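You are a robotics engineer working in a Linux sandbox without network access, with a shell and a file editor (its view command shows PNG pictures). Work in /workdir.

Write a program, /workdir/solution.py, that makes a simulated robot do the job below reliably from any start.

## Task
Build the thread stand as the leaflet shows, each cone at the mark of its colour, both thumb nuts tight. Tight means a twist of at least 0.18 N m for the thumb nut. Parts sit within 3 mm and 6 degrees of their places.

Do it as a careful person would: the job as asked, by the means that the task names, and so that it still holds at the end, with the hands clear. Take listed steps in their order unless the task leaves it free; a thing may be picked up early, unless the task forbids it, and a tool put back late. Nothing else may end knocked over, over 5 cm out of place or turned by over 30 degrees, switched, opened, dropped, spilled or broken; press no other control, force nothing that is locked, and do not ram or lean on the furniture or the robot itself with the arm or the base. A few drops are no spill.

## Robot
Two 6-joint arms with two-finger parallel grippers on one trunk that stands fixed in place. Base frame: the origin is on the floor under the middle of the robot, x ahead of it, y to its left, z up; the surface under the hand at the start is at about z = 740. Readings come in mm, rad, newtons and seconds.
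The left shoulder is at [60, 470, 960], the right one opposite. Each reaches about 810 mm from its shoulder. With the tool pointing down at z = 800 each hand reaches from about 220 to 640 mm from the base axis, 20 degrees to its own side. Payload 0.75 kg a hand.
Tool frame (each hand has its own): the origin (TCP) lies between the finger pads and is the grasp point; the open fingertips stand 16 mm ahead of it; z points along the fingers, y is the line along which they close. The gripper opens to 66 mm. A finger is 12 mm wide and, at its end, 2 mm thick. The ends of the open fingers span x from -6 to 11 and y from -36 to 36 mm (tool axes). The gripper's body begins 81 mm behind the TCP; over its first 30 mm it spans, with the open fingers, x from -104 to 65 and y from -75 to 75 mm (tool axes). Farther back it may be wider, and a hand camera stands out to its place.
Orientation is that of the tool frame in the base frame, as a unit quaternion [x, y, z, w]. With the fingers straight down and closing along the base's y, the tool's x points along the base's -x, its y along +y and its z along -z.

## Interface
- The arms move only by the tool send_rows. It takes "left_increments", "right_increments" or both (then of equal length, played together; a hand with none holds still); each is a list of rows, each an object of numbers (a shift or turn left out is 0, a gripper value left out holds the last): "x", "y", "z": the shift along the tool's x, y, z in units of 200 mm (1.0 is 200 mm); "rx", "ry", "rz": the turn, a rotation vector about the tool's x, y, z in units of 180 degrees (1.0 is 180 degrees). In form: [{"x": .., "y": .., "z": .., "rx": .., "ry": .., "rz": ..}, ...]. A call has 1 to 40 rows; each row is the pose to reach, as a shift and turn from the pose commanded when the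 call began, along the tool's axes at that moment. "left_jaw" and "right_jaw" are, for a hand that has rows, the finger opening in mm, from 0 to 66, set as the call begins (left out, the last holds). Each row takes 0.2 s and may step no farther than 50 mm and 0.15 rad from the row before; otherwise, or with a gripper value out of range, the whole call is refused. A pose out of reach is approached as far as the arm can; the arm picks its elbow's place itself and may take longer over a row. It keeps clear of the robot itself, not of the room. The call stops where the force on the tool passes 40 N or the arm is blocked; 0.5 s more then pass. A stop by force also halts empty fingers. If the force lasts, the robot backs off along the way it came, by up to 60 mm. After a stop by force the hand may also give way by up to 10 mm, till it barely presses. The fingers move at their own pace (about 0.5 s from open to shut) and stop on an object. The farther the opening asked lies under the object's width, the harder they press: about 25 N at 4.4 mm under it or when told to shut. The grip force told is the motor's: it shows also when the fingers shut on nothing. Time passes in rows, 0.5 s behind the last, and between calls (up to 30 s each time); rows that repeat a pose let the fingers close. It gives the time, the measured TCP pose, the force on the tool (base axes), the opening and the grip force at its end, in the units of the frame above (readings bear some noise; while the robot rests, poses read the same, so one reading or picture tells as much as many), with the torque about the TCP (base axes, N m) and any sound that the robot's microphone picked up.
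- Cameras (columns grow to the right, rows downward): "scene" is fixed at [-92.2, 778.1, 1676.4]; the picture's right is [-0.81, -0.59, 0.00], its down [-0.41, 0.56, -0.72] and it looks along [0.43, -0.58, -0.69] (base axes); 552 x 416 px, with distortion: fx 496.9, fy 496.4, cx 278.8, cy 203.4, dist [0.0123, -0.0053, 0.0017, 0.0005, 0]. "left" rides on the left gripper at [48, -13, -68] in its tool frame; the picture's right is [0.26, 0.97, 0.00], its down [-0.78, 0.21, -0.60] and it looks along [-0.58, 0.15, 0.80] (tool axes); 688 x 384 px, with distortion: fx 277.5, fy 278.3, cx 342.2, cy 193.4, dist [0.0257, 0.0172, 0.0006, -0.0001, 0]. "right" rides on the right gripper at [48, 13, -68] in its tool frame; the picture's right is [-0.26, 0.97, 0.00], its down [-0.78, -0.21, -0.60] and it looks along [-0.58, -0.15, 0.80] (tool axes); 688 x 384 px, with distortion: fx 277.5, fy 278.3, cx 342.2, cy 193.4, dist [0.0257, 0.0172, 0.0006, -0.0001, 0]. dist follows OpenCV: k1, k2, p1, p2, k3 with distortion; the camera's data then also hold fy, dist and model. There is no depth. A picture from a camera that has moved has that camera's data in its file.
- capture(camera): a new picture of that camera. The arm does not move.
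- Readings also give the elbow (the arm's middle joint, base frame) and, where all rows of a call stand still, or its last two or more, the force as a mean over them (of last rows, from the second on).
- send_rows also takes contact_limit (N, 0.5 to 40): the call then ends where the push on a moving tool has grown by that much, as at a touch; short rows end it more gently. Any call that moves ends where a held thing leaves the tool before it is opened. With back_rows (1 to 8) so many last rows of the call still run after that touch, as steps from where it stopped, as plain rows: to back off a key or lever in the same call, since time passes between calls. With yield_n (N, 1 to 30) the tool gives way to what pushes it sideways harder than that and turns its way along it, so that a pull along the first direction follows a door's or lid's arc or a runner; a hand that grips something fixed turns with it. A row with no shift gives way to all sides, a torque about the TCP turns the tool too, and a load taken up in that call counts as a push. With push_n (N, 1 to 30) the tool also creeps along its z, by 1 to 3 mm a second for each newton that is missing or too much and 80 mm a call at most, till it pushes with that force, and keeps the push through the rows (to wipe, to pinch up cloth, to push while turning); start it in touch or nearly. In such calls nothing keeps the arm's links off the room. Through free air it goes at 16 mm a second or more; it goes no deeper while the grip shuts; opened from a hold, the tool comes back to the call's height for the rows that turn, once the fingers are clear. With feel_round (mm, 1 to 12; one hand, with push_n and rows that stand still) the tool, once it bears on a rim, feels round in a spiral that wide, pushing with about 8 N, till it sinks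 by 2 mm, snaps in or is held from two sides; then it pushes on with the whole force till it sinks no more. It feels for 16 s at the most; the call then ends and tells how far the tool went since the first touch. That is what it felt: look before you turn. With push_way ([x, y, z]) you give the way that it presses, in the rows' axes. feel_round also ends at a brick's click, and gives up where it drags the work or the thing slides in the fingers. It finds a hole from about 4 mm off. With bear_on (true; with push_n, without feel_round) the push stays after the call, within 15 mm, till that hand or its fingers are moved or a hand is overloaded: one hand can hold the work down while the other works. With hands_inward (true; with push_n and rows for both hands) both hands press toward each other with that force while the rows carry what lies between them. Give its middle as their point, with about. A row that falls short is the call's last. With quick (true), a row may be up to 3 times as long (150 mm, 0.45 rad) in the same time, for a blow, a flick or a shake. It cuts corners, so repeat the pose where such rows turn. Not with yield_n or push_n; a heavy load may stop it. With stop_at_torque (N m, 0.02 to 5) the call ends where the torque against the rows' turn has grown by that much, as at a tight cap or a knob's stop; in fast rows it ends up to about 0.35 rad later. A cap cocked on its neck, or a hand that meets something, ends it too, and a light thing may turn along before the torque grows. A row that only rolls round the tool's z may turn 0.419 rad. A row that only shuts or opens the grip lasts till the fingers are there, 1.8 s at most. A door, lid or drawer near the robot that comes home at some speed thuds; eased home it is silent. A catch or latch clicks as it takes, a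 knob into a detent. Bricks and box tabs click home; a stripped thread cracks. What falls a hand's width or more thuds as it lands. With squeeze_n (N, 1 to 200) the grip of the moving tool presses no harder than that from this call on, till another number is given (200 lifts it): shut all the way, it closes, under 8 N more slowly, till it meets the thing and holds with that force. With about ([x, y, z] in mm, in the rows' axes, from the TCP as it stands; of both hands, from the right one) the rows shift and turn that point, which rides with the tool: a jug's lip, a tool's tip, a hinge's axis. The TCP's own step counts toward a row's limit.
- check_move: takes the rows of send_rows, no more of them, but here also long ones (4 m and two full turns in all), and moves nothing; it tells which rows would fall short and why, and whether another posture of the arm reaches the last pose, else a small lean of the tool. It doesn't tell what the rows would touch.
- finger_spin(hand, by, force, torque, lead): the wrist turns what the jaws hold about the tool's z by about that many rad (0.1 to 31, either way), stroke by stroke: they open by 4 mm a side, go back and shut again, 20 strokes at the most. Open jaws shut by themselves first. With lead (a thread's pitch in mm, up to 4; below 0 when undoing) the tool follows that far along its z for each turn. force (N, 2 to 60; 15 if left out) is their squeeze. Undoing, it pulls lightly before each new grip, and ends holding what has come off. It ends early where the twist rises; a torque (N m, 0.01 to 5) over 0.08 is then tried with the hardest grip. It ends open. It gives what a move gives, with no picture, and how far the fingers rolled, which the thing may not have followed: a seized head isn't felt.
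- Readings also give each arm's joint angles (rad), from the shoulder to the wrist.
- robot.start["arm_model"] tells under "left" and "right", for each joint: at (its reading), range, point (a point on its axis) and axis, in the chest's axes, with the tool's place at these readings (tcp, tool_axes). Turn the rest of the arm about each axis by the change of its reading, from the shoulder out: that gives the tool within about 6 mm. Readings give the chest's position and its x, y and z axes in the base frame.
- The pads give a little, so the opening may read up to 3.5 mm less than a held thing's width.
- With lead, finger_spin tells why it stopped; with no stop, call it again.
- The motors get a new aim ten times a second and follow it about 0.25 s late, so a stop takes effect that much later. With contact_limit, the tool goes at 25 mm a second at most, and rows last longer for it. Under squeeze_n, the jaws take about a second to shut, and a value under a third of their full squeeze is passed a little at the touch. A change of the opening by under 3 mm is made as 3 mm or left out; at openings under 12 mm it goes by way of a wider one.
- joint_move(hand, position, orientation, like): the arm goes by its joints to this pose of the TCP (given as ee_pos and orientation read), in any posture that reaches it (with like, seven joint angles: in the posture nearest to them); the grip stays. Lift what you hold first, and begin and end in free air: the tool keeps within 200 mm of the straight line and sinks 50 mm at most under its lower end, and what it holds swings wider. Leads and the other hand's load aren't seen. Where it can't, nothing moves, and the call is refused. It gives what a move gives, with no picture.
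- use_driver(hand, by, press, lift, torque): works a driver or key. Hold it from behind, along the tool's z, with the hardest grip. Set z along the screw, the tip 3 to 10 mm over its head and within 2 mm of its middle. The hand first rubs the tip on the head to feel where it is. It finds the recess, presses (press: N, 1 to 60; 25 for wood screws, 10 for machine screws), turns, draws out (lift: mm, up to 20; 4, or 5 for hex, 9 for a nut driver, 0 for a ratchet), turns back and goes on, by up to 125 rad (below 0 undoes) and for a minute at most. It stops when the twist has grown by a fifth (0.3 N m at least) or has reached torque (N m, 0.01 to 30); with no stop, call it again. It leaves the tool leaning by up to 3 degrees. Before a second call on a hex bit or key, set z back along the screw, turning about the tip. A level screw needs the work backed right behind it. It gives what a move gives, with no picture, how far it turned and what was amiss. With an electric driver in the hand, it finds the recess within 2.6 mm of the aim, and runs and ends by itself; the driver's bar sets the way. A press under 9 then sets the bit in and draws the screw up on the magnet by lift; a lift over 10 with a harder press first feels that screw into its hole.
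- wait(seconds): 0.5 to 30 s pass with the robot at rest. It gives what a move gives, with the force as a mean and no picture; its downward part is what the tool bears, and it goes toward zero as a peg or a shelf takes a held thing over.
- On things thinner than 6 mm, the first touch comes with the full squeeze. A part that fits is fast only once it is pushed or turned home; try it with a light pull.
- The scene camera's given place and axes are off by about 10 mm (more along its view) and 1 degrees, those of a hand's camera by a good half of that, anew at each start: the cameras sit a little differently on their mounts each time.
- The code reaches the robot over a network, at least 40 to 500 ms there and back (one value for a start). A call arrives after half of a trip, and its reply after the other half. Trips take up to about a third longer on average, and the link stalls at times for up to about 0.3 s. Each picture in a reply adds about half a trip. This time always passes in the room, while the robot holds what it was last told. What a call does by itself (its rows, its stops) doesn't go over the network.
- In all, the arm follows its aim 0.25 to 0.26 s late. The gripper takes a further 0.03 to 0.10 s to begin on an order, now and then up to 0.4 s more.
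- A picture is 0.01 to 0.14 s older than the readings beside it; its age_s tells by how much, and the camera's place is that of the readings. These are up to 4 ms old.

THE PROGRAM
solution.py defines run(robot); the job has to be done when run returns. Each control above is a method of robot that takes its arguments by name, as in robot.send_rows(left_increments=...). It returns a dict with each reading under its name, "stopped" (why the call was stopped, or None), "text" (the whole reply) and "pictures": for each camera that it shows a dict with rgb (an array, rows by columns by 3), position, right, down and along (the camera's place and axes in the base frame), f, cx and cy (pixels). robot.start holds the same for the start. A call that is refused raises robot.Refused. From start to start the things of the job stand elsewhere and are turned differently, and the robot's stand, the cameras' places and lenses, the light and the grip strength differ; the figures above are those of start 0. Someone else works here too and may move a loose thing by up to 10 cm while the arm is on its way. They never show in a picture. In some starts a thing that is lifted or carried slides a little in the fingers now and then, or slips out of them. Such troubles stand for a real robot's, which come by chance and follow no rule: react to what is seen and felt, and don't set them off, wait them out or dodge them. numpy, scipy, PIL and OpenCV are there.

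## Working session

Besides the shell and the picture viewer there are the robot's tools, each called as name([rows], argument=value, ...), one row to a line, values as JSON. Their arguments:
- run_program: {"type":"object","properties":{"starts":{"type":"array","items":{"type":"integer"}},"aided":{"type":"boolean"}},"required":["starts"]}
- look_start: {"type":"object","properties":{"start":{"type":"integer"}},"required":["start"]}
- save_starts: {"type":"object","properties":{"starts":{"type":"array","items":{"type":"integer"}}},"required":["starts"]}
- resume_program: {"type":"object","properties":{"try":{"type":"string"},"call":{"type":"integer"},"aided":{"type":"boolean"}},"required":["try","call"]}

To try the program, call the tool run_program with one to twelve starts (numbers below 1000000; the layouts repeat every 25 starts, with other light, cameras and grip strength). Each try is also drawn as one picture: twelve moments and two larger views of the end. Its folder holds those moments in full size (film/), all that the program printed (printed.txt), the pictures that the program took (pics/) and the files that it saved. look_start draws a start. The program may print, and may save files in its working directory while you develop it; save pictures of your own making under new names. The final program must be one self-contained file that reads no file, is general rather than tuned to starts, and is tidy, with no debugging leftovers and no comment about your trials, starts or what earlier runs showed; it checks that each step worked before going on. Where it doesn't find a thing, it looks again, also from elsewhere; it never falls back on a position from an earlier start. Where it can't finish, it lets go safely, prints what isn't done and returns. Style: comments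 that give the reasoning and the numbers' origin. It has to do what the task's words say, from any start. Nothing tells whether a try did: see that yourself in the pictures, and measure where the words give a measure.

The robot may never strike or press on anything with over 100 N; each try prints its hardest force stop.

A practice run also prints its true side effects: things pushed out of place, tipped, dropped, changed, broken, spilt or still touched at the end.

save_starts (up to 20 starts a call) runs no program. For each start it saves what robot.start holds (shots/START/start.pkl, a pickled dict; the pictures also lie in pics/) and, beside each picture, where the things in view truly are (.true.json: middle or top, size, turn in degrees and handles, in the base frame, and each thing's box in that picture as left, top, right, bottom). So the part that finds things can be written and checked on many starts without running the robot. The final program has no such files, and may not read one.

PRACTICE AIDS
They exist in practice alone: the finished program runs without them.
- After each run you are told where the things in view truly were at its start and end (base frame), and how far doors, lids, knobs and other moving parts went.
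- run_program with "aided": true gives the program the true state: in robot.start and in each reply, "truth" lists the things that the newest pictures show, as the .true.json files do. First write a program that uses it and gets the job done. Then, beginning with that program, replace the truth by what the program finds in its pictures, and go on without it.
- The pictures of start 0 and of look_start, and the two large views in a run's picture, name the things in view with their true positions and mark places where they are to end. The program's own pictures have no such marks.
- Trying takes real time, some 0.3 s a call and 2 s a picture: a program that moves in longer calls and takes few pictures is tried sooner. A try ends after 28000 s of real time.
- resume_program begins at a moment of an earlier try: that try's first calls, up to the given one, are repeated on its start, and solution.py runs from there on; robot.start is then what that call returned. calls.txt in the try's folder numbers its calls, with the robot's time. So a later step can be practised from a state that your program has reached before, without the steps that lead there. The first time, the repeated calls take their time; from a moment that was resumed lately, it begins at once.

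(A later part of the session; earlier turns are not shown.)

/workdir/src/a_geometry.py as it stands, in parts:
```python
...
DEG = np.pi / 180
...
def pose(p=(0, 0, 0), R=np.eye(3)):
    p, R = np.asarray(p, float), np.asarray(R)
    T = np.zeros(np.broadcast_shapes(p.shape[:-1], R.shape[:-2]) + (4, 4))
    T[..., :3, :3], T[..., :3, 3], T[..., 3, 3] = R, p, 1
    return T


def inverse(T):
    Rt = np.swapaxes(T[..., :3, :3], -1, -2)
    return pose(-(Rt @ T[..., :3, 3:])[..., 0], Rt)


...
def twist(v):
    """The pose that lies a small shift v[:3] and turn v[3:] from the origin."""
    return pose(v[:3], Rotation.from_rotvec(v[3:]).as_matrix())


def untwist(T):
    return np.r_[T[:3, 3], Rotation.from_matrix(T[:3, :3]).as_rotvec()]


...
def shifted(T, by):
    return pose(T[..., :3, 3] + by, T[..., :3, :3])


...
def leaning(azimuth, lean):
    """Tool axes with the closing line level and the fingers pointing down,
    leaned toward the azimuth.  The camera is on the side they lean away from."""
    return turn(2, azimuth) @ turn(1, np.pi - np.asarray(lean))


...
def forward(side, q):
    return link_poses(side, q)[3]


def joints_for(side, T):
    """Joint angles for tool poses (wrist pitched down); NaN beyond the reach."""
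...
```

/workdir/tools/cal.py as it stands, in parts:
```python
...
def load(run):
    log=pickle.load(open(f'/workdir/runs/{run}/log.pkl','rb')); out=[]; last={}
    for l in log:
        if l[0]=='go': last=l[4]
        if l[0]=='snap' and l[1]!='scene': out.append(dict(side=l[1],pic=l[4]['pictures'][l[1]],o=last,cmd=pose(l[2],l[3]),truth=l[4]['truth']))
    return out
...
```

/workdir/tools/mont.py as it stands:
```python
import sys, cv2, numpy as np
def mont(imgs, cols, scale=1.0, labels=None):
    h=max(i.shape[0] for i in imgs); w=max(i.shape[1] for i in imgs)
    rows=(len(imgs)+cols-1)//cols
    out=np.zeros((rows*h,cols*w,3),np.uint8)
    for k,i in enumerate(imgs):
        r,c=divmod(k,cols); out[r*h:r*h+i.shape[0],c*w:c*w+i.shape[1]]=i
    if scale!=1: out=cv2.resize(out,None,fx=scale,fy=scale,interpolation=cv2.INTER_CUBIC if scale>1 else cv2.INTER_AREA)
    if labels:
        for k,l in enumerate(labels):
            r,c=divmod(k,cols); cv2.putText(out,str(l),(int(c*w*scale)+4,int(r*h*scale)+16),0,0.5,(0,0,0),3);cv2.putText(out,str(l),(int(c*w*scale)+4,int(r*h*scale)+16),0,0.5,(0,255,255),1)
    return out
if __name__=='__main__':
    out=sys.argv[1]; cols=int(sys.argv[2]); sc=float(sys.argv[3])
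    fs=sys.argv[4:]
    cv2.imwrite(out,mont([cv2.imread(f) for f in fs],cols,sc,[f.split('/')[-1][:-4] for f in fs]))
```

View /workdir/v/a.png

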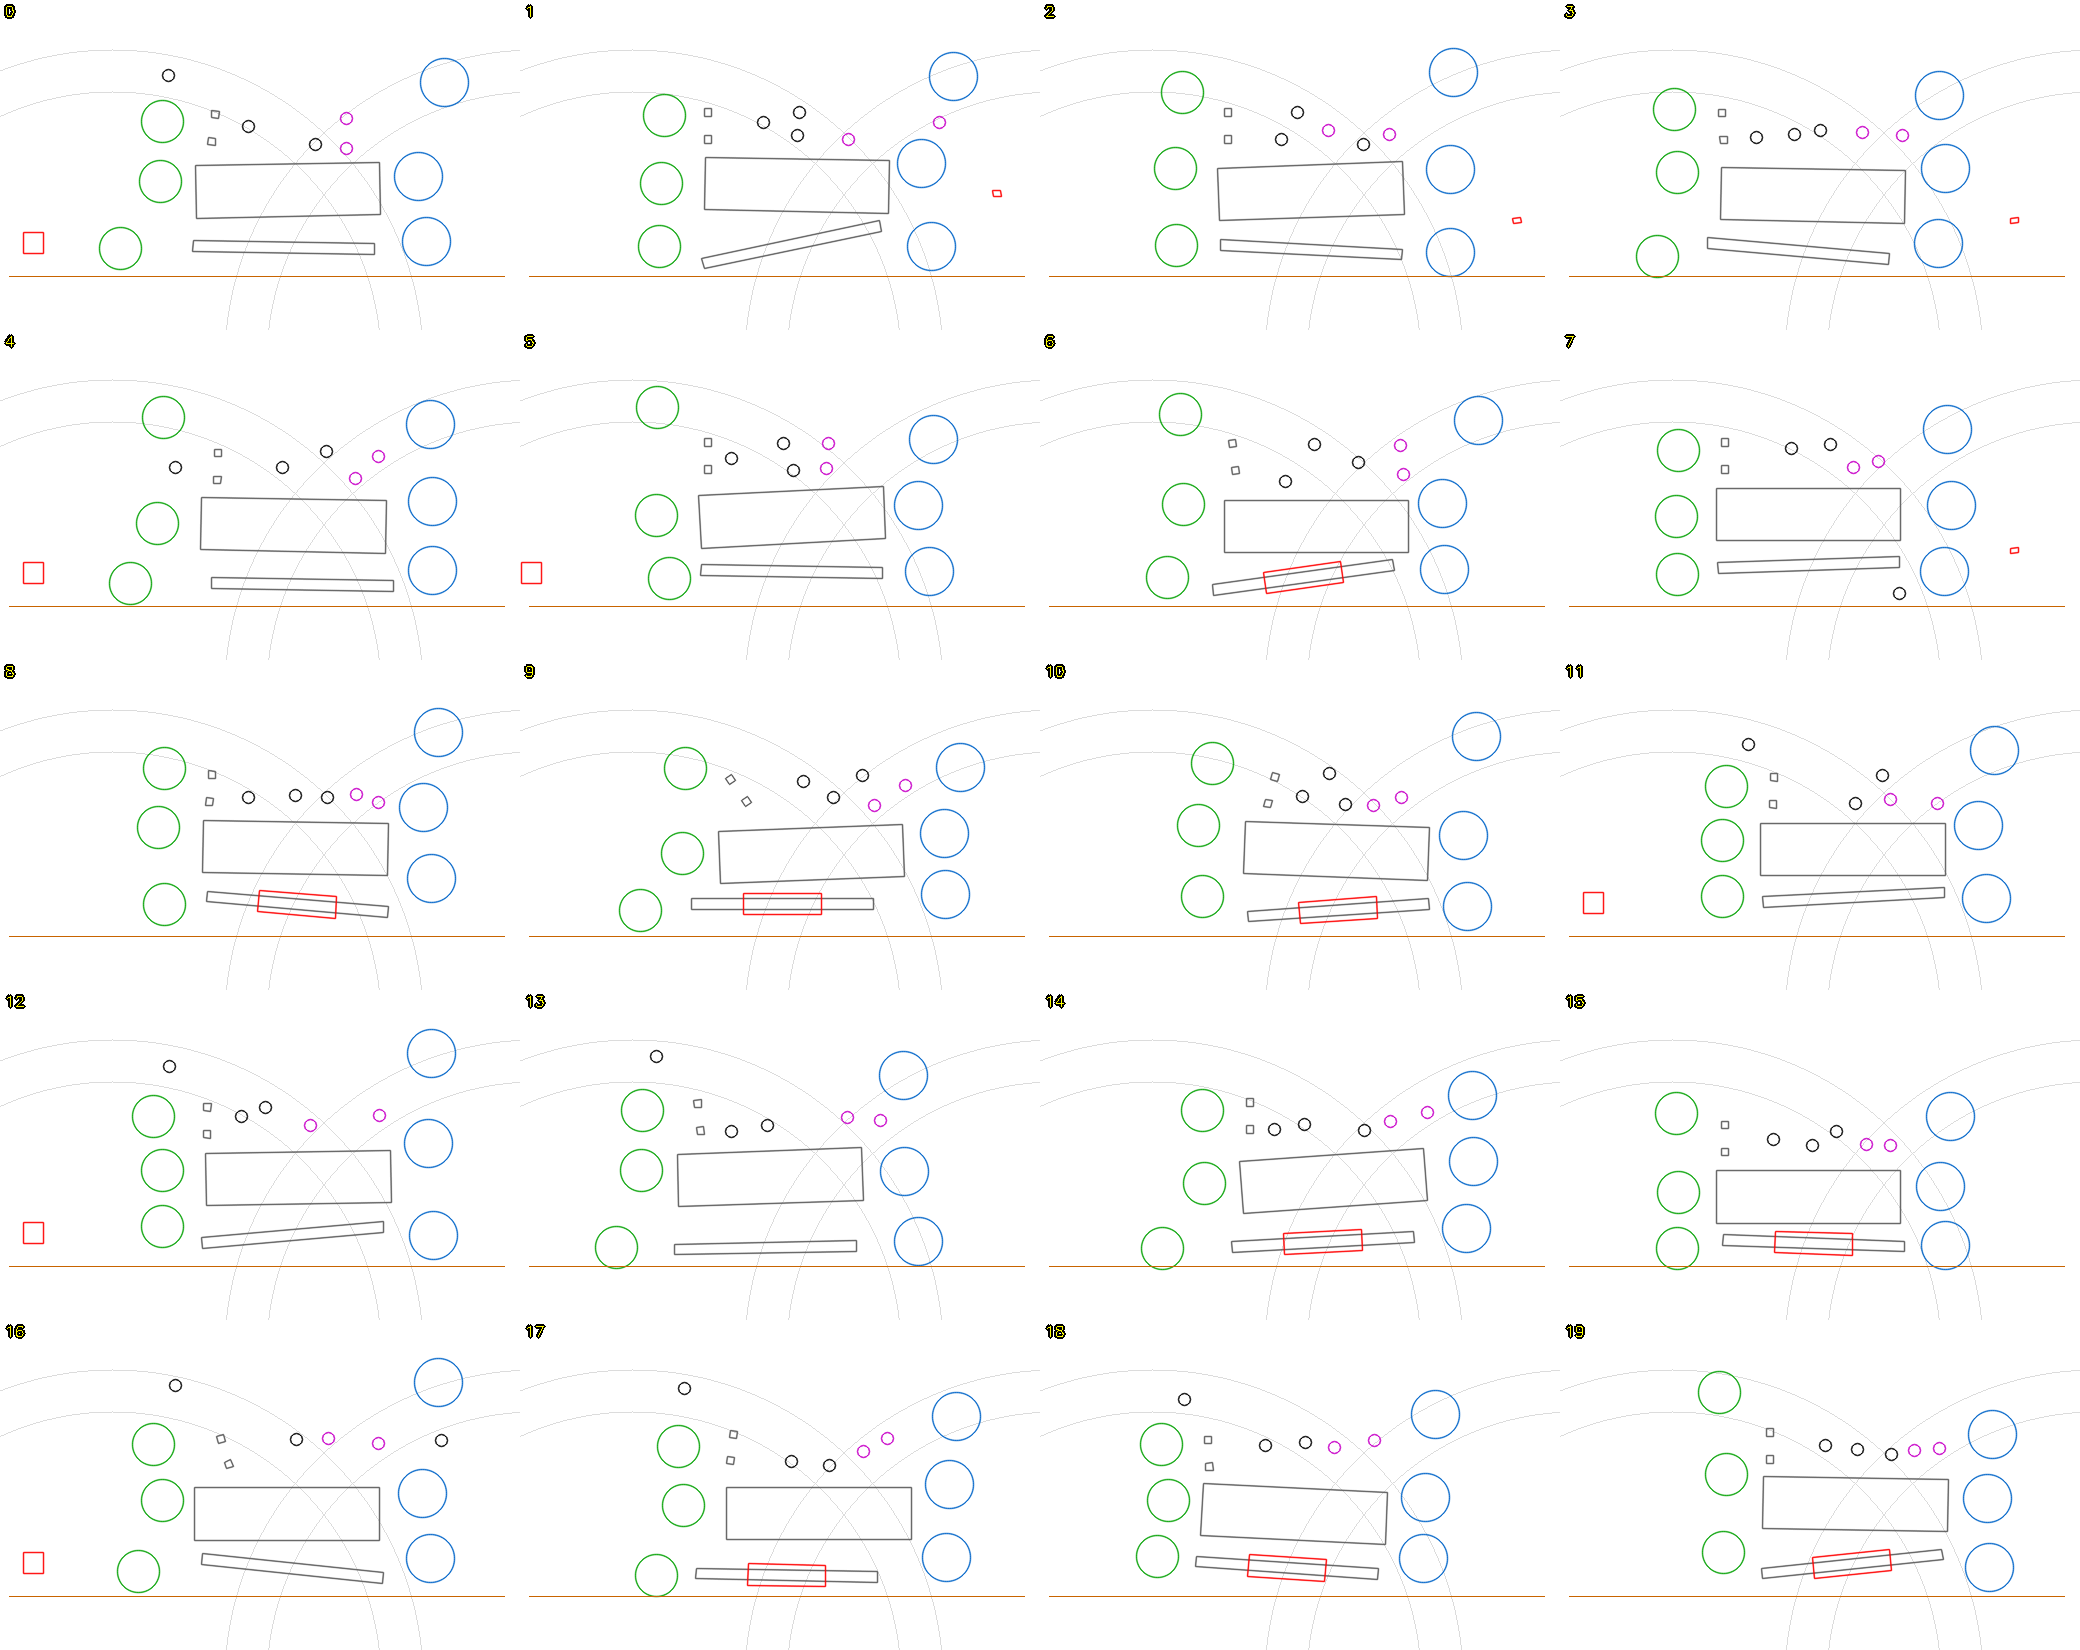

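```bash
cd /workdir && cat > tools/dev.py <<'EOF'
import pickle,time
np.set_printoptions(precision=2, suppress=True, linewidth=170)
def canon(side,q7):
    s=-1 if side=='left' else 1
    return np.array([s*q7[0],q7[1],q7[3],s*q7[4],q7[5],s*q7[6]])
class H:
    def __init__(s,robot,side,log):
        s.r=robot; s.side=side; s.log=log; s.take(robot.start); s.cmd=s.T.copy()
    def take(s,o,tag=None):
        s.o=o; s.T=pose(o[s.side+'_ee_pos'],Rotation.from_quat(o[s.side+'_orientation']).as_matrix()); s.q=canon(s.side,o[s.side+'_joint angles'])
        if tag: s.log.append((tag,s.side,s.cmd.copy(),o))
        return o
    def jm(s,T,tag='jm'):
        o=s.r.joint_move(hand=s.side,position=[float(v) for v in T[:3,3]],orientation=[float(v) for v in Rotation.from_matrix(T[:3,:3]).as_quat()]); s.cmd=T.copy(); return s.take(o,tag)
    def play(s,Ts,tag='rows',jaw=None,**kw):
        I=inverse(s.cmd); rows=[dict(zip(('x','y','z','rx','ry','rz'),map(float,untwist(I@T)/[200,200,200,np.pi,np.pi,np.pi]))) for T in Ts]
        if jaw is not None: kw[s.side+'_jaw']=jaw
        o=s.r.send_rows(**{s.side+'_increments':rows},**kw); s.cmd=Ts[-1].copy(); return s.take(o,tag)
    def go(s,T,tag='rows',step=30,hold=0,**kw):
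        v=untwist(inverse(s.cmd)@T); n=int(max(1,np.ceil(np.linalg.norm(v[:3])/step),np.ceil(np.linalg.norm(v[3:])/.12)))
        return s.play([s.cmd@twist(v*k/n) for k in list(range(1,n+1))+[n]*hold],tag,**kw)
    def wait(s,t,tag='wait'): return s.take(s.r.wait(seconds=t),tag)
    def snap(s,cam=None):
        o=s.r.capture(camera=cam or s.side); s.log.append(('snap',cam or s.side,s.cmd.copy(),s.o,o)); return o
EOF
cat > tools/e4.py <<'EOF'
def run(robot):
    log=[('start',robot.start)]; L=H(robot,'left',log); R=H(robot,'right',log)
    L.play([L.cmd],'zero'); L.wait(1)
    for h,P in((L,pose((400,150,1000),leaning(-45*DEG,20*DEG))),(R,pose((330,-250,1000),leaning(35*DEG,0)))):
        print(h.jm(P)['text'][:200])
        for t in(.5,1,2): h.wait(t)
        q0=joints_for(h.side,P); w=np.array([1,1,1,1,1,1])*.004; k=0
        for d in [1]*8+[0]+[-1]*16+[0]+[1]*12+[-1]*4:
            k+=d
            if d: h.play([forward(h.side,q0+k*w)],'step')
            else: h.wait(.5); h.wait(1); h.wait(2)
        for sg in(1,-1):
            h.go(shifted(P,sg*np.array([20,20,30])),'away')
            h.go(P,'back'); h.wait(1)
            h.play([forward(h.side,q0+sg*a*np.array([.5,1,1,.5,.7,.7])) for a in(.03,.03,-.025,-.025,.02,.02,-.015,-.015,.01,.01,-.005,-.005,0)],'dither'); h.wait(1)
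        h.go(shifted(P,[0,0,-60]),'down',step=5)
        for k in range(1,6): h.go(shifted(P,[0,0,-60-4*k]),'down',step=5)
        h.go(P,'up',step=5)
        h.jm(shifted(P,[-50,0,100])); h.wait(1); h.jm(P); h.wait(1)
        h.go(shifted(P,[-50,0,100])); h.wait(1)
    # look at the left gripper
    C=np.array([380,60,1050.])
    R.jm(pose((330,-190,1130),leaning(50*DEG,60*DEG)))
    for az in(-100,-55,-10,35,80):
        L.jm(pose((400,90,1030),leaning(az*DEG,0))); R.take(L.o); R.snap()
    L.play([L.cmd]*3,jaw=0); R.take(L.o);R.snap(); L.snap()
    L.jm(pose((400,90,1030),leaning(-10*DEG,0))); R.take(L.o); R.snap()
    for j in(16,28,46): L.play([L.cmd]*3,jaw=j); L.snap(); R.play([R.cmd]*3,jaw=j); R.snap()
    pickle.dump(log,open('log.pkl','wb'))
EOF
cat src/a_geometry.py tools/dev.py tools/e4.py > solution.py
python3 -c "
exec(open('solution.py').read())
print(joints_for('right',pose((330,-190,1130),leaning(50*DEG,60*DEG))))
for az in(-100,-55,-10,35,80): print(joints_for('left',pose((400,90,1030),leaning(az*DEG,0))))
print(joints_for('left',pose((400,150,1000),leaning(-45*DEG,20*DEG))))
"
```

```text
[ 0.75 -0.47  2.12  0.25  0.46 -0.28]
[-0.84  0.58  0.82 -0.    1.74  0.9 ]
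[-0.84  0.58  0.82 -0.    1.74  0.12]
[-0.84  0.58  0.82  0.    1.74 -0.67]
[-0.84  0.58  0.82  0.    1.74 -1.45]
[-0.84  0.58  0.82  0.    1.74 -2.24]
[-0.75  0.15  1.62 -0.01  1.02  0.04]
```

```bash
cd /workdir && sed -i 's/(330,-190,1130),leaning(50\*DEG,60\*DEG)/(350,-150,1090),leaning(60*DEG,55*DEG)/; s/(400,90,1030)/(400,70,1000)/g' tools/e4.py && cat src/a_geometry.py tools/dev.py tools/e4.py > solution.py
python3 -c "
exec(open('solution.py').read())
print(joints_for('right',pose((350,-150,1090),leaning(60*DEG,55*DEG))))
for az in(-100,): print(joints_for('left',pose((400,70,1000),leaning(az*DEG,0))))
"
```

```text
[ 0.71 -0.26  2.03  0.59  0.51 -0.73]
[-0.87  0.64  0.81 -0.    1.69  0.88]
```

run_program(starts=[0,8,3])

```text
start 0: the program crashed; ended at 55 s after 56 calls; force stops 0; side effects: none; picture: runs/006_start0/film.png
truly, at the start (base frame, mm): thread stand foot middle [437.0, 80.0, 797.0], turned -89.0 degrees; square post middle [546.0, 249.0, 866.0], turned -96.0 degrees; square post middle [605.0, 242.0, 866.0], turned -96.0 degrees; cone dish middle [323.0, -228.0, 750.0], turned -86.0 degrees; cone holder middle [693.0, 345.0, 757.0], turned -140.0 degrees; binding thread cone middle [591.0, 359.0, 824.0], turned -97.0 degrees; cone dish middle [468.0, -210.0, 750.0], turned -80.0 degrees; cone holder middle [538.0, 19.0, 757.0], turned 100.0 degrees; binding thread cone middle [308.0, 452.0, 824.0], turned 95.0 degrees; cone dish middle [676.0, -267.0, 750.0], turned 31.0 degrees; cone holder middle [579.0, 168.0, 757.0], turned 109.0 degrees; binding thread cone middle [457.0, 363.0, 824.0], turned 6.0 degrees; thread guide bar middle [310.0, 89.0, 758.0], turned -91.0 degrees; thumb nut middle [596.0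, -50.0, 749.0], turned -114.0 degrees; thumb nut middle [530.0, -49.0, 749.0], turned 83.0 degrees; toothed pulley middle [320.0, 645.0, 750.0], turned -90.0 degrees
truly, at the end (base frame, mm): thread stand foot middle [437.0, 80.0, 797.0], turned -89.0 degrees; square post middle [546.0, 249.0, 866.0], turned -96.0 degrees; square post middle [605.0, 242.0, 866.0], turned -96.0 degrees; cone dish middle [323.0, -228.0, 750.0], turned -86.0 degrees; cone holder middle [693.0, 345.0, 757.0], turned -140.0 degrees; binding thread cone middle [591.0, 359.0, 824.0], turned -97.0 degrees; cone dish middle [468.0, -210.0, 750.0], turned -80.0 degrees; cone holder middle [538.0, 19.0, 757.0], turned 100.0 degrees; binding thread cone middle [308.0, 452.0, 824.0], turned 95.0 degrees; cone dish middle [676.0, -267.0, 750.0], turned 31.0 degrees; cone holder middle [579.0, 168.0, 757.0], turned 109.0 degrees; binding thread cone middle [457.0, 363.0, 824.0], turned 6.0 degrees; thread guide bar middle [310.0, 89.0, 758.0], turned -91.0 degrees; thumb nut middle [596.0, -50.0, 749.0], turned -114.0 degrees; thumb nut middle [530.0, -49.0, 749.0], turned 83.0 degrees; bar rest middle [310.0, 89.0, 747.0], turned -91.0 degrees
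time_s: 4.6
left_ee_pos: [397.6, 154.1, 993.6]
left_orientation: [0.377, 0.911, -0.063, 0.152]
left_wrist_force: [-1.8, 3.9, -0.8]
left_wrist_torque: [0.05, 0.05, -0.03]
left_finger_gap: 66.0
left_gri
Traceback (most recent call last):
  File "solution.py", line 165, in run
    h.play([forward(h.side,q0+sg*a*np.array([.5,1,1,.5,.7,.7])) for a in(.03,.03,-.025,-.025,.02,.02,-.015,-.015,.01,.01,-.005,-.005,0)],'dither'); h.wait(1)
    ~~~~~~^^^^^^^^^^^^^^^^^^^^^^^^^^^^^^^^^^^^^^^^^^^^^^^^^^^^^^^^^^^^^^^^^^^^^^^^^^^^^^^^^^^^^^^^^^^^^^^^^^^^^^^^^^^^^^^^^^^^^^^^^^^^^^^^^^^^^^^^
  File "solution.py", line 144, in play
    o=s.r.send_rows(**{s.side+'_increments':rows},**kw); s.cmd=Ts[-1].copy(); return s.take(o,tag)
Refused: row 3 steps farther than a row can; nothing moved

start 8: the program crashed; ended at 65 s after 56 calls; force stops 0; side effects: none; picture: runs/006_start8/film.png
truly, at the start (base frame, mm): thread stand foot middle [442.0, 63.0, 797.0], turned -91.0 degrees; square post middle [545.0, 254.0, 866.0], turned -95.0 degrees; square post middle [605.0, 249.0, 866.0], turned -95.0 degrees; cone dish middle [375.0, -239.0, 750.0], turned 29.0 degrees; cone holder middle [555.0, 168.0, 757.0], turned 164.0 degrees; binding thread cone middle [620.0, 355.0, 824.0], turned -86.0 degrees; cone dish middle [532.0, -221.0, 750.0], turned -95.0 degrees; cone holder middle [559.0, 64.0, 757.0], turned 35.0 degrees; binding thread cone middle [316.0, 354.0, 824.0], turned 117.0 degrees; cone dish middle [698.0, -255.0, 750.0], turned 48.0 degrees; cone holder middle [555.0, -8.0, 757.0], turned 170.0 degrees; binding thread cone middle [487.0, 367.0, 824.0], turned 5.0 degrees; thread guide bar middle [317.0, 59.0, 758.0], turned -95.0 degrees;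 thumb nut middle [561.0, -72.0, 749.0], turned 173.0 degrees; thumb nut middle [543.0, -122.0, 749.0], turned -71.0 degrees; bar rest middle [317.0, 59.0, 747.0], turned -95.0 degrees
truly, at the end (base frame, mm): thread stand foot middle [442.0, 63.0, 797.0], turned -91.0 degrees; square post middle [545.0, 254.0, 866.0], turned -95.0 degrees; square post middle [605.0, 249.0, 866.0], turned -95.0 degrees; cone dish middle [375.0, -239.0, 750.0], turned 29.0 degrees; cone holder middle [555.0, 168.0, 757.0], turned 164.0 degrees; binding thread cone middle [620.0, 355.0, 824.0], turned -86.0 degrees; cone dish middle [532.0, -221.0, 750.0], turned -95.0 degrees; cone holder middle [559.0, 64.0, 757.0], turned 35.0 degrees; binding thread cone middle [316.0, 354.0, 824.0], turned 117.0 degrees; cone dish middle [698.0, -255.0, 750.0], turned 48.0 degrees; cone holder middle [555.0, -8.0, 757.0], turned 170.0 degrees; binding thread cone middle [487.0, 367.0, 824.0], turned 5.0 degrees; thread guide bar middle [317.0, 59.0, 758.0], turned -95.0 degrees; thumb nut middle [561.0, -72.0, 749.0], turned 173.0 degrees; thumb nut middle [543.0, -122.0, 749.0], turned -71.0 degrees; bar rest middle [317.0, 59.0, 747.0], turned -95.0 degrees
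time_s: 4.9
left_ee_pos: [399.8, 148.2, 983.1]
left_orientation: [0.377, 0.914, -0.06, 0.139]
left_wrist_force: [3.2, -2.3, 1.1]
left_wrist_torque: [0.09, 0.05, -0.03]
left_finger_gap: 66.0
left_gripp
Traceback (most recent call last):
  File "solution.py", line 165, in run
    h.play([forward(h.side,q0+sg*a*np.array([.5,1,1,.5,.7,.7])) for a in(.03,.03,-.025,-.025,.02,.02,-.015,-.015,.01,.01,-.005,-.005,0)],'dither'); h.wait(1)
    ~~~~~~^^^^^^^^^^^^^^^^^^^^^^^^^^^^^^^^^^^^^^^^^^^^^^^^^^^^^^^^^^^^^^^^^^^^^^^^^^^^^^^^^^^^^^^^^^^^^^^^^^^^^^^^^^^^^^^^^^^^^^^^^^^^^^^^^^^^^^^^
  File "solution.py", line 144, in play
    o=s.r.send_rows(**{s.side+'_increments':rows},**kw); s.cmd=Ts[-1].copy(); return s.take(o,tag)
Refused: row 3 steps farther than a row can; nothing moved

start 3: the program crashed; ended at 56 s after 56 calls; force stops 0; side effects: none; picture: runs/006_start3/film.png
truly, at the start (base frame, mm): thread stand foot middle [426.0, 158.0, 797.0], turned -91.0 degrees; square post middle [549.0, 356.0, 866.0], turned -86.0 degrees; square post middle [609.0, 360.0, 866.0], turned -86.0 degrees; cone dish middle [319.0, -122.0, 750.0], turned -2.0 degrees; cone holder middle [555.0, 284.0, 757.0], turned -61.0 degrees; binding thread cone middle [616.0, 466.0, 824.0], turned -58.0 degrees; cone dish middle [485.0, -137.0, 750.0], turned -88.0 degrees; cone holder middle [562.0, 200.0, 757.0], turned -84.0 degrees; binding thread cone middle [290.0, 504.0, 824.0], turned 36.0 degrees; cone dish middle [647.0, -124.0, 750.0], turned -90.0 degrees; cone holder middle [571.0, 141.0, 757.0], turned 91.0 degrees; binding thread cone middle [477.0, 460.0, 824.0], turned -1.0 degrees; thread guide bar middle [302.0, 191.0, 758.0], turned -95.0 degrees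; thumb nut middle [565.0, 48.0, 749.0], turned 66.0 degrees; thumb nut middle [560.0, -40.0, 749.0], turned 76.0 degrees; chain divider middle [370.0, -290.0, 755.0], turned -85.0 degrees
truly, at the end (base frame, mm): thread stand foot middle [426.0, 158.0, 797.0], turned -91.0 degrees; square post middle [549.0, 356.0, 866.0], turned -86.0 degrees; square post middle [609.0, 360.0, 866.0], turned -86.0 degrees; cone dish middle [319.0, -122.0, 750.0], turned -2.0 degrees; cone holder middle [555.0, 284.0, 757.0], turned -61.0 degrees; binding thread cone middle [616.0, 466.0, 824.0], turned -58.0 degrees; cone dish middle [485.0, -137.0, 750.0], turned -88.0 degrees; cone holder middle [562.0, 200.0, 757.0], turned -84.0 degrees; binding thread cone middle [290.0, 504.0, 824.0], turned 36.0 degrees; cone dish middle [647.0, -124.0, 750.0], turned -90.0 degrees; cone holder middle [571.0, 141.0, 757.0], turned 91.0 degrees; binding thread cone middle [477.0, 460.0, 824.0], turned -1.0 degrees; thread guide bar middle [302.0, 191.0, 758.0], turned -95.0 degrees; thumb nut middle [565.0, 48.0, 749.0], turned 66.0 degrees; thumb nut middle [560.0, -40.0, 749.0], turned 76.0 degrees; bar rest middle [302.0, 191.0, 747.0], turned -95.0 degrees
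time_s: 4.1
left_ee_pos: [398.5, 149.5, 999.3]
left_orientation: [0.376, 0.911, -0.066, 0.158]
left_wrist_force: [1.1, -0.6, 0.9]
left_wrist_torque: [0.03, 0.04, 0.02]
left_finger_gap: 66.0
left_gripp
Traceback (most recent call last):
  File "solution.py", line 165, in run
    h.play([forward(h.side,q0+sg*a*np.array([.5,1,1,.5,.7,.7])) for a in(.03,.03,-.025,-.025,.02,.02,-.015,-.015,.01,.01,-.005,-.005,0)],'dither'); h.wait(1)
    ~~~~~~^^^^^^^^^^^^^^^^^^^^^^^^^^^^^^^^^^^^^^^^^^^^^^^^^^^^^^^^^^^^^^^^^^^^^^^^^^^^^^^^^^^^^^^^^^^^^^^^^^^^^^^^^^^^^^^^^^^^^^^^^^^^^^^^^^^^^^^^
  File "solution.py", line 144, in play
    o=s.r.send_rows(**{s.side+'_increments':rows},**kw); s.cmd=Ts[-1].copy(); return s.take(o,tag)
Refused: row 3 steps farther than a row can; nothing moved
```

```bash
cd /workdir && python3 - <<'EOF'
s=open('tools/e4.py').read()
s=s.replace("def run(robot):\n    log=[('start',robot.start)];","def main(robot,log):\n   ")
s=s.replace("np.array([.5,1,1,.5,.7,.7])) for a in(.03,.03,-.025,-.025,.02,.02,-.015,-.015,.01,.01,-.005,-.005,0)","np.array([.5,1,-.8,.5,.7,.7])) for a in(.03,.03,0,-.025,-.025,0,.02,.02,-.015,-.015,.01,.01,-.005,-.005,0)")
s=s.replace("    pickle.dump(log,open('log.pkl','wb'))\n","").replace("print(h.jm(P)['text'][:200])","h.jm(P)")
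open('tools/e4.py','w').write(s)
open('tools/dev.py','a').write('''def run(robot):
    log=[('start',robot.start)]
    try: main(robot,log)
    except Exception:
        import traceback; print(traceback.format_exc()[-400:])
    pickle.dump(log,open('log.pkl','wb'))
''')
EOF
cat src/a_geometry.py tools/dev.py tools/e4.py > solution.py
```

```text
(no output)
```

run_program(starts=[0,8], aided=true)

```text
start 0: the program ran to its end; ended at 194 s after 176 calls; force stops 0; side effects: none; picture: runs/007_start0/film.png
truly, at the start (base frame, mm): thread stand foot middle [437.0, 80.0, 797.0], turned -89.0 degrees; square post middle [546.0, 249.0, 866.0], turned -96.0 degrees; square post middle [605.0, 242.0, 866.0], turned -96.0 degrees; cone dish middle [323.0, -228.0, 750.0], turned -86.0 degrees; cone holder middle [693.0, 345.0, 757.0], turned -140.0 degrees; binding thread cone middle [591.0, 359.0, 824.0], turned -97.0 degrees; cone dish middle [468.0, -210.0, 750.0], turned -80.0 degrees; cone holder middle [538.0, 19.0, 757.0], turned 100.0 degrees; binding thread cone middle [308.0, 452.0, 824.0], turned 95.0 degrees; cone dish middle [676.0, -267.0, 750.0], turned 31.0 degrees; cone holder middle [579.0, 168.0, 757.0], turned 109.0 degrees; binding thread cone middle [457.0, 363.0, 824.0], turned 6.0 degrees; thread guide bar middle [310.0, 89.0, 758.0], turned -91.0 degrees; thumb nut middle [596.0, -50.0, 749.0], turned -114.0 degrees; thumb nut middle [530.0, -49.0, 749.0], turned 83.0 degrees; toothed pulley middle [320.0, 645.0, 750.0], turned -90.0 degrees
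truly, at the end (base frame, mm): thread stand foot middle [437.0, 80.0, 797.0], turned -89.0 degrees; square post middle [546.0, 249.0, 866.0], turned -96.0 degrees; square post middle [605.0, 242.0, 866.0], turned -96.0 degrees; cone dish middle [323.0, -228.0, 750.0], turned -86.0 degrees; cone holder middle [693.0, 345.0, 757.0], turned -140.0 degrees; binding thread cone middle [591.0, 359.0, 824.0], turned -97.0 degrees; cone dish middle [468.0, -210.0, 750.0], turned -80.0 degrees; cone holder middle [538.0, 19.0, 757.0], turned 100.0 degrees; binding thread cone middle [308.0, 452.0, 824.0], turned 95.0 degrees; cone dish middle [676.0, -267.0, 750.0], turned 31.0 degrees; cone holder middle [579.0, 168.0, 757.0], turned 109.0 degrees; binding thread cone middle [457.0, 363.0, 824.0], turned 6.0 degrees; thread guide bar middle [310.0, 89.0, 758.0], turned -91.0 degrees; thumb nut middle [596.0, -50.0, 749.0], turned -114.0 degrees; thumb nut middle [530.0, -49.0, 749.0], turned 83.0 degrees; bar rest middle [310.0, 89.0, 747.0], turned -91.0 degrees

start 8: the program ran to its end; ended at 226 s after 176 calls; force stops 0; side effects: none; picture: runs/007_start8/film.png
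truly, at the start (base frame, mm): thread stand foot middle [442.0, 63.0, 797.0], turned -91.0 degrees; square post middle [545.0, 254.0, 866.0], turned -95.0 degrees; square post middle [605.0, 249.0, 866.0], turned -95.0 degrees; cone dish middle [375.0, -239.0, 750.0], turned 29.0 degrees; cone holder middle [555.0, 168.0, 757.0], turned 164.0 degrees; binding thread cone middle [620.0, 355.0, 824.0], turned -86.0 degrees; cone dish middle [532.0, -221.0, 750.0], turned -95.0 degrees; cone holder middle [559.0, 64.0, 757.0], turned 35.0 degrees; binding thread cone middle [316.0, 354.0, 824.0], turned 117.0 degrees; cone dish middle [698.0, -255.0, 750.0], turned 48.0 degrees; cone holder middle [555.0, -8.0, 757.0], turned 170.0 degrees; binding thread cone middle [487.0, 367.0, 824.0], turned 5.0 degrees; thread guide bar middle [317.0, 59.0, 758.0], turned -95.0 degrees; thumb nut middle [561.0, -72.0, 749.0], turned 173.0 degrees; thumb nut middle [543.0, -122.0, 749.0], turned -71.0 degrees; bar rest middle [317.0, 59.0, 747.0], turned -95.0 degrees
truly, at the end (base frame, mm): thread stand foot middle [442.0, 63.0, 797.0], turned -91.0 degrees; square post middle [545.0, 254.0, 866.0], turned -95.0 degrees; square post middle [605.0, 249.0, 866.0], turned -95.0 degrees; cone dish middle [375.0, -239.0, 750.0], turned 29.0 degrees; cone holder middle [555.0, 168.0, 757.0], turned 164.0 degrees; binding thread cone middle [620.0, 355.0, 824.0], turned -86.0 degrees; cone dish middle [532.0, -221.0, 750.0], turned -95.0 degrees; cone holder middle [559.0, 64.0, 757.0], turned 35.0 degrees; binding thread cone middle [316.0, 354.0, 824.0], turned 117.0 degrees; cone dish middle [698.0, -255.0, 750.0], turned 48.0 degrees; cone holder middle [555.0, -8.0, 757.0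], turned 170.0 degrees; binding thread cone middle [487.0, 367.0, 824.0], turned 5.0 degrees; thread guide bar middle [317.0, 59.0, 758.0], turned -95.0 degrees; thumb nut middle [561.0, -72.0, 749.0], turned 173.0 degrees; bar rest middle [317.0, 59.0, 747.0], turned -95.0 degrees; post holder middle [575.0, 251.0, 756.0], turned -5.0 degrees
```

```bash
cd /workdir && cat runs/007_start0/printed.txt; cat > /tmp/t.py <<'EOF'
exec(open('/workdir/tools/off.py').read()); exec(open('/workdir/tools/dev.py').read())
log=pickle.load(open(sys.argv[1]+'/log.pkl','rb'))
for l in log[1:int(sys.argv[2])]:
    if l[0]=='snap': continue
    tag,side,cmd,o=l; qc=joints_for(side,cmd); q=canon(side,o[side+'_joint angles'])
    if tag=='jm' and 'q0' not in dir() or tag=='jm' and side!=s0: q0=qc; s0=side
    if 'q0' not in dir(): print(tag,q-qc); continue
    print('%-6s %5.1f'%(tag,o['time_s']),'%4.0f'%((qc-q0)[0]*1000),((q-q0)*1000).round(0).astype(int),'lag',((q-qc)*1000).round(0).astype(int),(np.array(o[side+'_ee_pos'])-cmd[:3,3]).round(1),o[side+'_wrist_force'])
EOF
python3 /tmp/t.py runs/007_start0 80
```

```text
zero [ 0. -0.  0.  0.  0.  0.]
wait [ 0. -0.  0.  0.  0.  0.]
jm       4.6    0 [ 3  1 17  0  3  3] lag [ 3  1 17  0  3  3] [-2.4  4.1 -6.4] [-1.8, 3.9, -0.8]
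wait     5.6    0 [ 3  1 16  2  3  3] lag [ 3  1 16  2  3  3] [-2.2  3.8 -6.2] [-3.0, 2.0, -1.1]
wait     7.2    0 [ 3  2 14  2  1  3] lag [ 3  2 14  2  1  3] [-2.   3.4 -6.1] [-1.9, 2.1, -0.8]
wait     9.7    0 [ 1  2 12  2  1  3] lag [ 1  2 12  2  1  3] [-1.7  2.9 -5.8] [-2.0, 2.0, -0.5]
step    10.5    4 [ 5  4 12  0  1  6] lag [ 1  0  8 -4 -3  2] [-1.6  0.5 -3.1] [-0.2, 0.2, 0.2]
step    11.3    8 [ 5  9 12  9  9  4] lag [-3  1  4  1  1 -4] [-2.1 -0.2 -2.4] [-1.1, 0.6, 0.3]
step    12.0   12 [12 13 16  7  9 13] lag [ 0  1  4 -5 -3  1] [-0.8 -0.3 -1.1] [0.3, -0.4, 1.3]
step    12.9   16 [13 16 19 16 13 13] lag [-3  0  3  0 -3 -3] [-1.  -0.5 -1.1] [0.0, 0.0, 1.9]
step    13.7   20 [20 23 19 16 22 24] lag [ 0  3 -1 -4  2  4] [-0.6 -0.2 -1.5] [-0.6, 0.3, 1.2]
step    14.5   24 [22 25 28 23 22 25] lag [-2  1  4 -1 -2  1] [-1.2 -0.5 -1.3] [-0.9, -0.5, 1.6]
step    15.3   28 [27 29 28 21 27 32] lag [-1  1  0 -7 -1  4] [-1.1 -1.1 -0.3] [0.6, -0.5, 1.5]
step    16.0   32 [29 34 33 30 29 32] lag [-3  2  1 -2 -3  0] [-0.8 -1.4 -0.7] [0.1, -0.5, 0.1]
wait    17.1   32 [31 34 33 30 32 34] lag [-1  2  1 -2  0  2] [-1.1 -0.8 -1.8] [-1.0, 0.7, 0.2]
wait    18.6   32 [31 35 33 28 32 34] lag [-1  3  1 -4  0  2] [-1.2 -0.6 -2.1] [-0.8, 1.0, 1.1]
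wait    21.2   32 [31 35 35 28 34 34] lag [-1  3  3 -4  2  2] [-1.3 -0.2 -2.4] [-1.7, 0.7, 1.5]
step    22.0   28 [31 35 35 26 34 34] lag [ 3  7  7 -2  6  6] [-1.3  2.7 -5.8] [-0.8, 1.2, -0.4]
step    22.7   24 [29 35 33 23 32 32] lag [ 5 11  9 -1  8  8] [-1.8  4.1 -9.2] [-1.2, 2.4, 0.0]
step    23.5   20 [24 35 30 16 23 29] lag [ 4 15 10 -4  3  9] [ -1.2   3.2 -11.1] [-1.1, 1.0, -0.6]
step    24.3   16 [17 35 26 19 23 20] lag [ 1 19 10  3  7  4] [ -2.1   2.9 -13.2] [-1.9, 1.0, -0.6]
step    25.0   12 [15 35 19 12 23 18] lag [ 3 23  7  0 11  6] [ -1.6   3.4 -14. ] [-2.2, 1.1, -1.5]
step    25.8    8 [12 35 17  5 16 15] lag [ 4 27  9 -3  8  7] [ -1.9   3.3 -16.7] [-0.7, 0.5, -2.2]
step    26.6    4 [ 6 35 14  5 13 10] lag [ 2 31 10  1  9  6] [ -1.6   2.9 -18.1] [-0.8, 0.4, -1.2]
step    27.4    0 [ 3 35 10 -5  4  6] lag [ 3 35 10 -5  4  6] [ -1.5   1.7 -20.1] [1.2, -1.1, -1.5]
step    28.2   -4 [ 0 34  9 -5 -1  3] lag [ 4 38 13 -1  3  7] [ -0.7   2.7 -22.2] [-0.1, 0.8, -2.2]
step    28.9   -8 [-6 34  2 -5 -3 -4] lag [ 2 42 10  3  5  4] [ -0.5   2.1 -23.3] [1.0, -0.8, -2.8]
step    29.7  -12 [ -7  32  -5 -12  -4  -6] lag [ 5 44  7  0  8  6] [  0.2   2.2 -23.2] [1.1, 0.4, -1.6]
step    30.6  -16 [-14  25  -7 -14 -11 -13] lag [ 2 41  9  2  5  3] [ -0.2   1.6 -22.7] [1.7, -1.0, -0.7]
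step    31.4  -20 [-18  22  -9 -19 -13 -17] lag [ 2 42 11  1  7  3] [ -0.6   2.4 -24.3] [-0.3, 0.1, -1.4]
step    32.1  -24 [-23  16 -14 -21 -18 -24] lag [ 1 40 10  3  6  0] [ -0.4   2.  -23.3] [1.2, -1.6, -1.3]
step    33.0  -28 [-27  15 -21 -28 -20 -27] lag [ 1 43  7  0  8  1] [  0.6   1.  -22.9] [2.4, -1.7, -1.2]
step    33.8  -32 [-28   9 -23 -33 -22 -31] lag [ 4 41  9 -1 10  1] [ -0.    2.1 -24.1] [0.6, -0.8, -1.9]
wait    34.8  -32 [-28   9 -23 -33 -24 -31] lag [ 4 41  9 -1  8  1] [ -0.1   1.8 -23.5] [1.3, -0.7, -1.7]
wait    36.4  -32 [-28   8 -25 -35 -24 -31] lag [ 4 40  7 -3  8  1] [  0.1   1.6 -22.8] [0.9, -0.3, -1.9]
wait    38.9  -32 [-28   8 -26 -35 -24 -31] lag [ 4 40  6 -3  8  1] [  0.2   1.2 -21.7] [1.4, -1.3, -1.5]
step    39.7  -28 [-28   6 -26 -35 -27 -29] lag [ 0 34  2 -7  1 -1] [  0.2  -1.6 -17.3] [2.3, -2.3, 0.4]
step    40.5  -24 [-27   6 -26 -23 -25 -29] lag [-3 30 -2  1 -1 -5] [  0.8  -2.7 -13.8] [2.3, -2.5, 1.3]
step    41.2  -20 [-23   6 -21 -19 -24 -25] lag [-3 26 -1  1 -4 -5] [  0.2  -2.6 -11.9] [1.4, -2.8, 0.9]
step    42.0  -16 [-20   6 -19 -16 -13 -22] lag [-4 22 -3  0  3 -6] [ 0.1 -2.2 -9.3] [1.0, -1.9, -0.6]
step    42.8  -12 [-14   6 -16 -14 -11 -17] lag [-2 18 -4 -2  1 -5] [ 0.7 -2.  -6.7] [1.9, -1.4, 1.0]
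step    43.5   -8 [-13   6 -12  -7  -8 -15] lag [-5 14 -4  1  0 -7] [ 0.  -2.4 -4.9] [0.6, -0.7, 1.5]
step    44.3   -4 [ -7   6  -4  -3  -8 -11] lag [-3 10  0  1 -4 -7] [-0.2 -1.7 -4.4] [0.7, -1.6, 0.8]
step    45.2    0 [-2  8 -4  5  3 -6] lag [-2  8 -4  5  3 -6] [-0.1 -0.9 -2.7] [-1.0, -0.2, 0.6]
step    46.0    4 [3 9 3 2 3 3] lag [-1  5 -1 -2 -1 -1] [-0.2 -0.9 -2.1] [-0.7, 0.9, 0.1]
step    46.8    8 [ 5 11  5 11  6  4] lag [-3  3 -3  3 -2 -4] [ 0.1 -1.7 -0.4] [0.5, -1.3, 1.4]
step    47.5   12 [10 15 12 11  8 10] lag [-2  3  0 -1 -4 -2] [-0.5 -1.4 -1.2] [0.5, 0.2, 1.1]
step    48.3   16 [12 22 14 17 16 11] lag [-4  6 -2  1  0 -5] [-0.3 -1.3 -1.4] [0.1, 0.1, 1.2]
step    49.1   12 [13 22 14 16 15 15] lag [ 1 10  2  4  3  3] [ 0.3  1.8 -5.1] [0.6, 0.8, 1.4]
step    49.8    8 [10 22 14 14 11 11] lag [ 2 14  6  6  3  3] [ 0.1  2.3 -8.3] [1.0, -0.1, -0.7]
step    50.6    4 [ 8 22 14  0  9 10] lag [ 4 18 10 -4  5  6] [ -1.3   3.2 -11.9] [-1.1, 2.2, -0.9]
step    51.4    0 [ 3 22 12  2  4  3] lag [ 3 22 12  2  4  3] [ -1.3   3.2 -14.8] [-1.1, 0.7, -0.5]
away    52.3   71 [ 66  23 -75 -19  93  71] lag [-5 31 15  7 -7 -5] [ -1.2  -0.6 -19.9] [-0.2, 1.3, -1.1]
back    53.3   -0 [ 1 22 -5  2  8  1] lag [ 1 22 -5  2  8  1] [ 1.1  0.4 -8.5] [1.9, -1.3, 0.8]
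wait    54.8   -0 [ 0 22 -4  4  4 -1] lag [ 0 22 -4  4  4 -1] [ 0.6  0.  -9.1] [0.9, -1.5, 0.8]
dither  58.4    0 [-2 27  2  2  3 -6] lag [-2 27  2  2  3 -6] [ -0.5  -0.6 -13. ] [0.0, -1.2, -0.4]
wait    60.0    0 [-2 25  3  2  3 -6] lag [-2 25  3  2  3 -6] [ -0.5  -0.6 -13. ] [0.8, -0.7, 1.1]
away    60.9  -71 [-67  27  68  26 -90 -85] lag [ 4  3 -2 -3  4 -2] [ 0.5  0.8 -0.9] [-0.1, -0.1, 1.6]
back    61.9   -0 [-4 30 16  2 -6 -8] lag [-4 30 16  2 -6 -8] [ -2.3   0.5 -19.3] [-0.7, -0.5, -2.3]
wait    63.5   -0 [-2 30 14  2 -4 -6] lag [-2 30 14  2 -4 -6] [ -2.    0.8 -18.3] [-0.4, 0.7, -1.5]
dither  67.0    0 [ 1 23  2  0  4 -3] lag [ 1 23  2  0  4 -3] [  0.1   0.4 -11.7] [0.0, 0.7, 0.0]
wait    68.6    0 [ 1 23  0  0  4 -3] lag [ 1 23  0  0  4 -3] [  0.2   0.4 -11.5] [-0.4, -0.1, 0.1]
down    71.8   -0 [   0   63  124    0 -177   -1] lag [ 0  6 -6  2 10 -4] [ 0.2  0.2 -1.5] [0.2, -0.7, 1.5]
down    72.6   -0 [   0   67  133    0 -193   -1] lag [ 0  5 -4  3  6 -5] [ 0.1  0.4 -1.3] [0.1, -0.4, 2.4]
down    73.4   -0 [   0   74  140    0 -205   -1] lag [ 0  7 -4  3  6 -5] [ 0.1  0.3 -1.9] [0.5, -0.2, 1.3]
down    74.1   -0 [   0   79  147    0 -216   -1] lag [ 0  6 -4  3  8 -5] [ 0.3  0.2 -1.8] [1.2, -0.2, 1.4]
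down    74.9    0 [   0   86  152    0 -230   -1] lag [ 0  8 -6  3  6 -5] [ 0.4  0.1 -2.3] [0.3, -0.6, 1.6]
down    75.7    0 [   0   90  160    0 -240   -1] lag [ 0  6 -4  3  8 -6] [ 0.2  0.3 -1.8] [0.9, -0.5, 1.7]
up      79.6    0 [ 0 42 10  2  1 -3] lag [ 0 42 10  2  1 -3] [ -1.    1.3 -23.3] [0.4, 0.0, -2.3]
jm      80.7  -94 [ -90  -99 -147   30  294  -97] lag [ 4 36 15 -5 -3  4] [  2.4  -1.2 -20.8] [0.3, 1.2, -2.4]
wait    82.3  -94 [ -90 -101 -148   31  297  -97] lag [ 4 34 14 -4  0  4] [  1.9  -1.1 -19.7] [1.1, -0.2, -1.6]
jm      83.4    0 [-2  2 -2  0  9 -1] lag [-2  2 -2  0  9 -1] [-1.1  0.4 -0.4] [1.0, -0.9, 1.4]
wait    84.9    0 [ 0  2  0  0  6 -1] lag [ 0  2  0  0  6 -1] [-1.1  0.3 -1.5] [0.4, -0.3, 2.2]
rows    86.3  -94 [ -90 -101 -143   30  294  -97] lag [ 4 34 19 -5 -3  4] [  1.9  -0.8 -20.9] [-0.3, -0.3, -1.9]
wait    87.8  -94 [ -90 -102 -147   31  296  -97] lag [ 4 33 15 -4 -1  4] [  1.9  -0.8 -20. ] [0.6, 0.2, -2.3]
jm      89.1    0 [-2 33 -2  0  4  6] lag [-2 33 -2  0  4  6] [  0.9   0.4 -10.3] [2.4, 1.7, 0.3]
wait    90.1    0 [-2 31 -1  0  2  2] lag [-2 31 -1  0  2  2] [  0.7   0.2 -11. ] [2.9, 2.1, 1.1]
wait    91.7    0 [-2 31  1  0  1  2] lag [-2 31  1  0  1  2] [  0.6   0.1 -11. ] [2.7, 1.2, 0.2]
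wait    94.2    0 [-2 29  1  0  1  2] lag [-2 29  1  0  1  2] [  0.4   0.  -10.9] [2.1, 2.7, 0.2]
```

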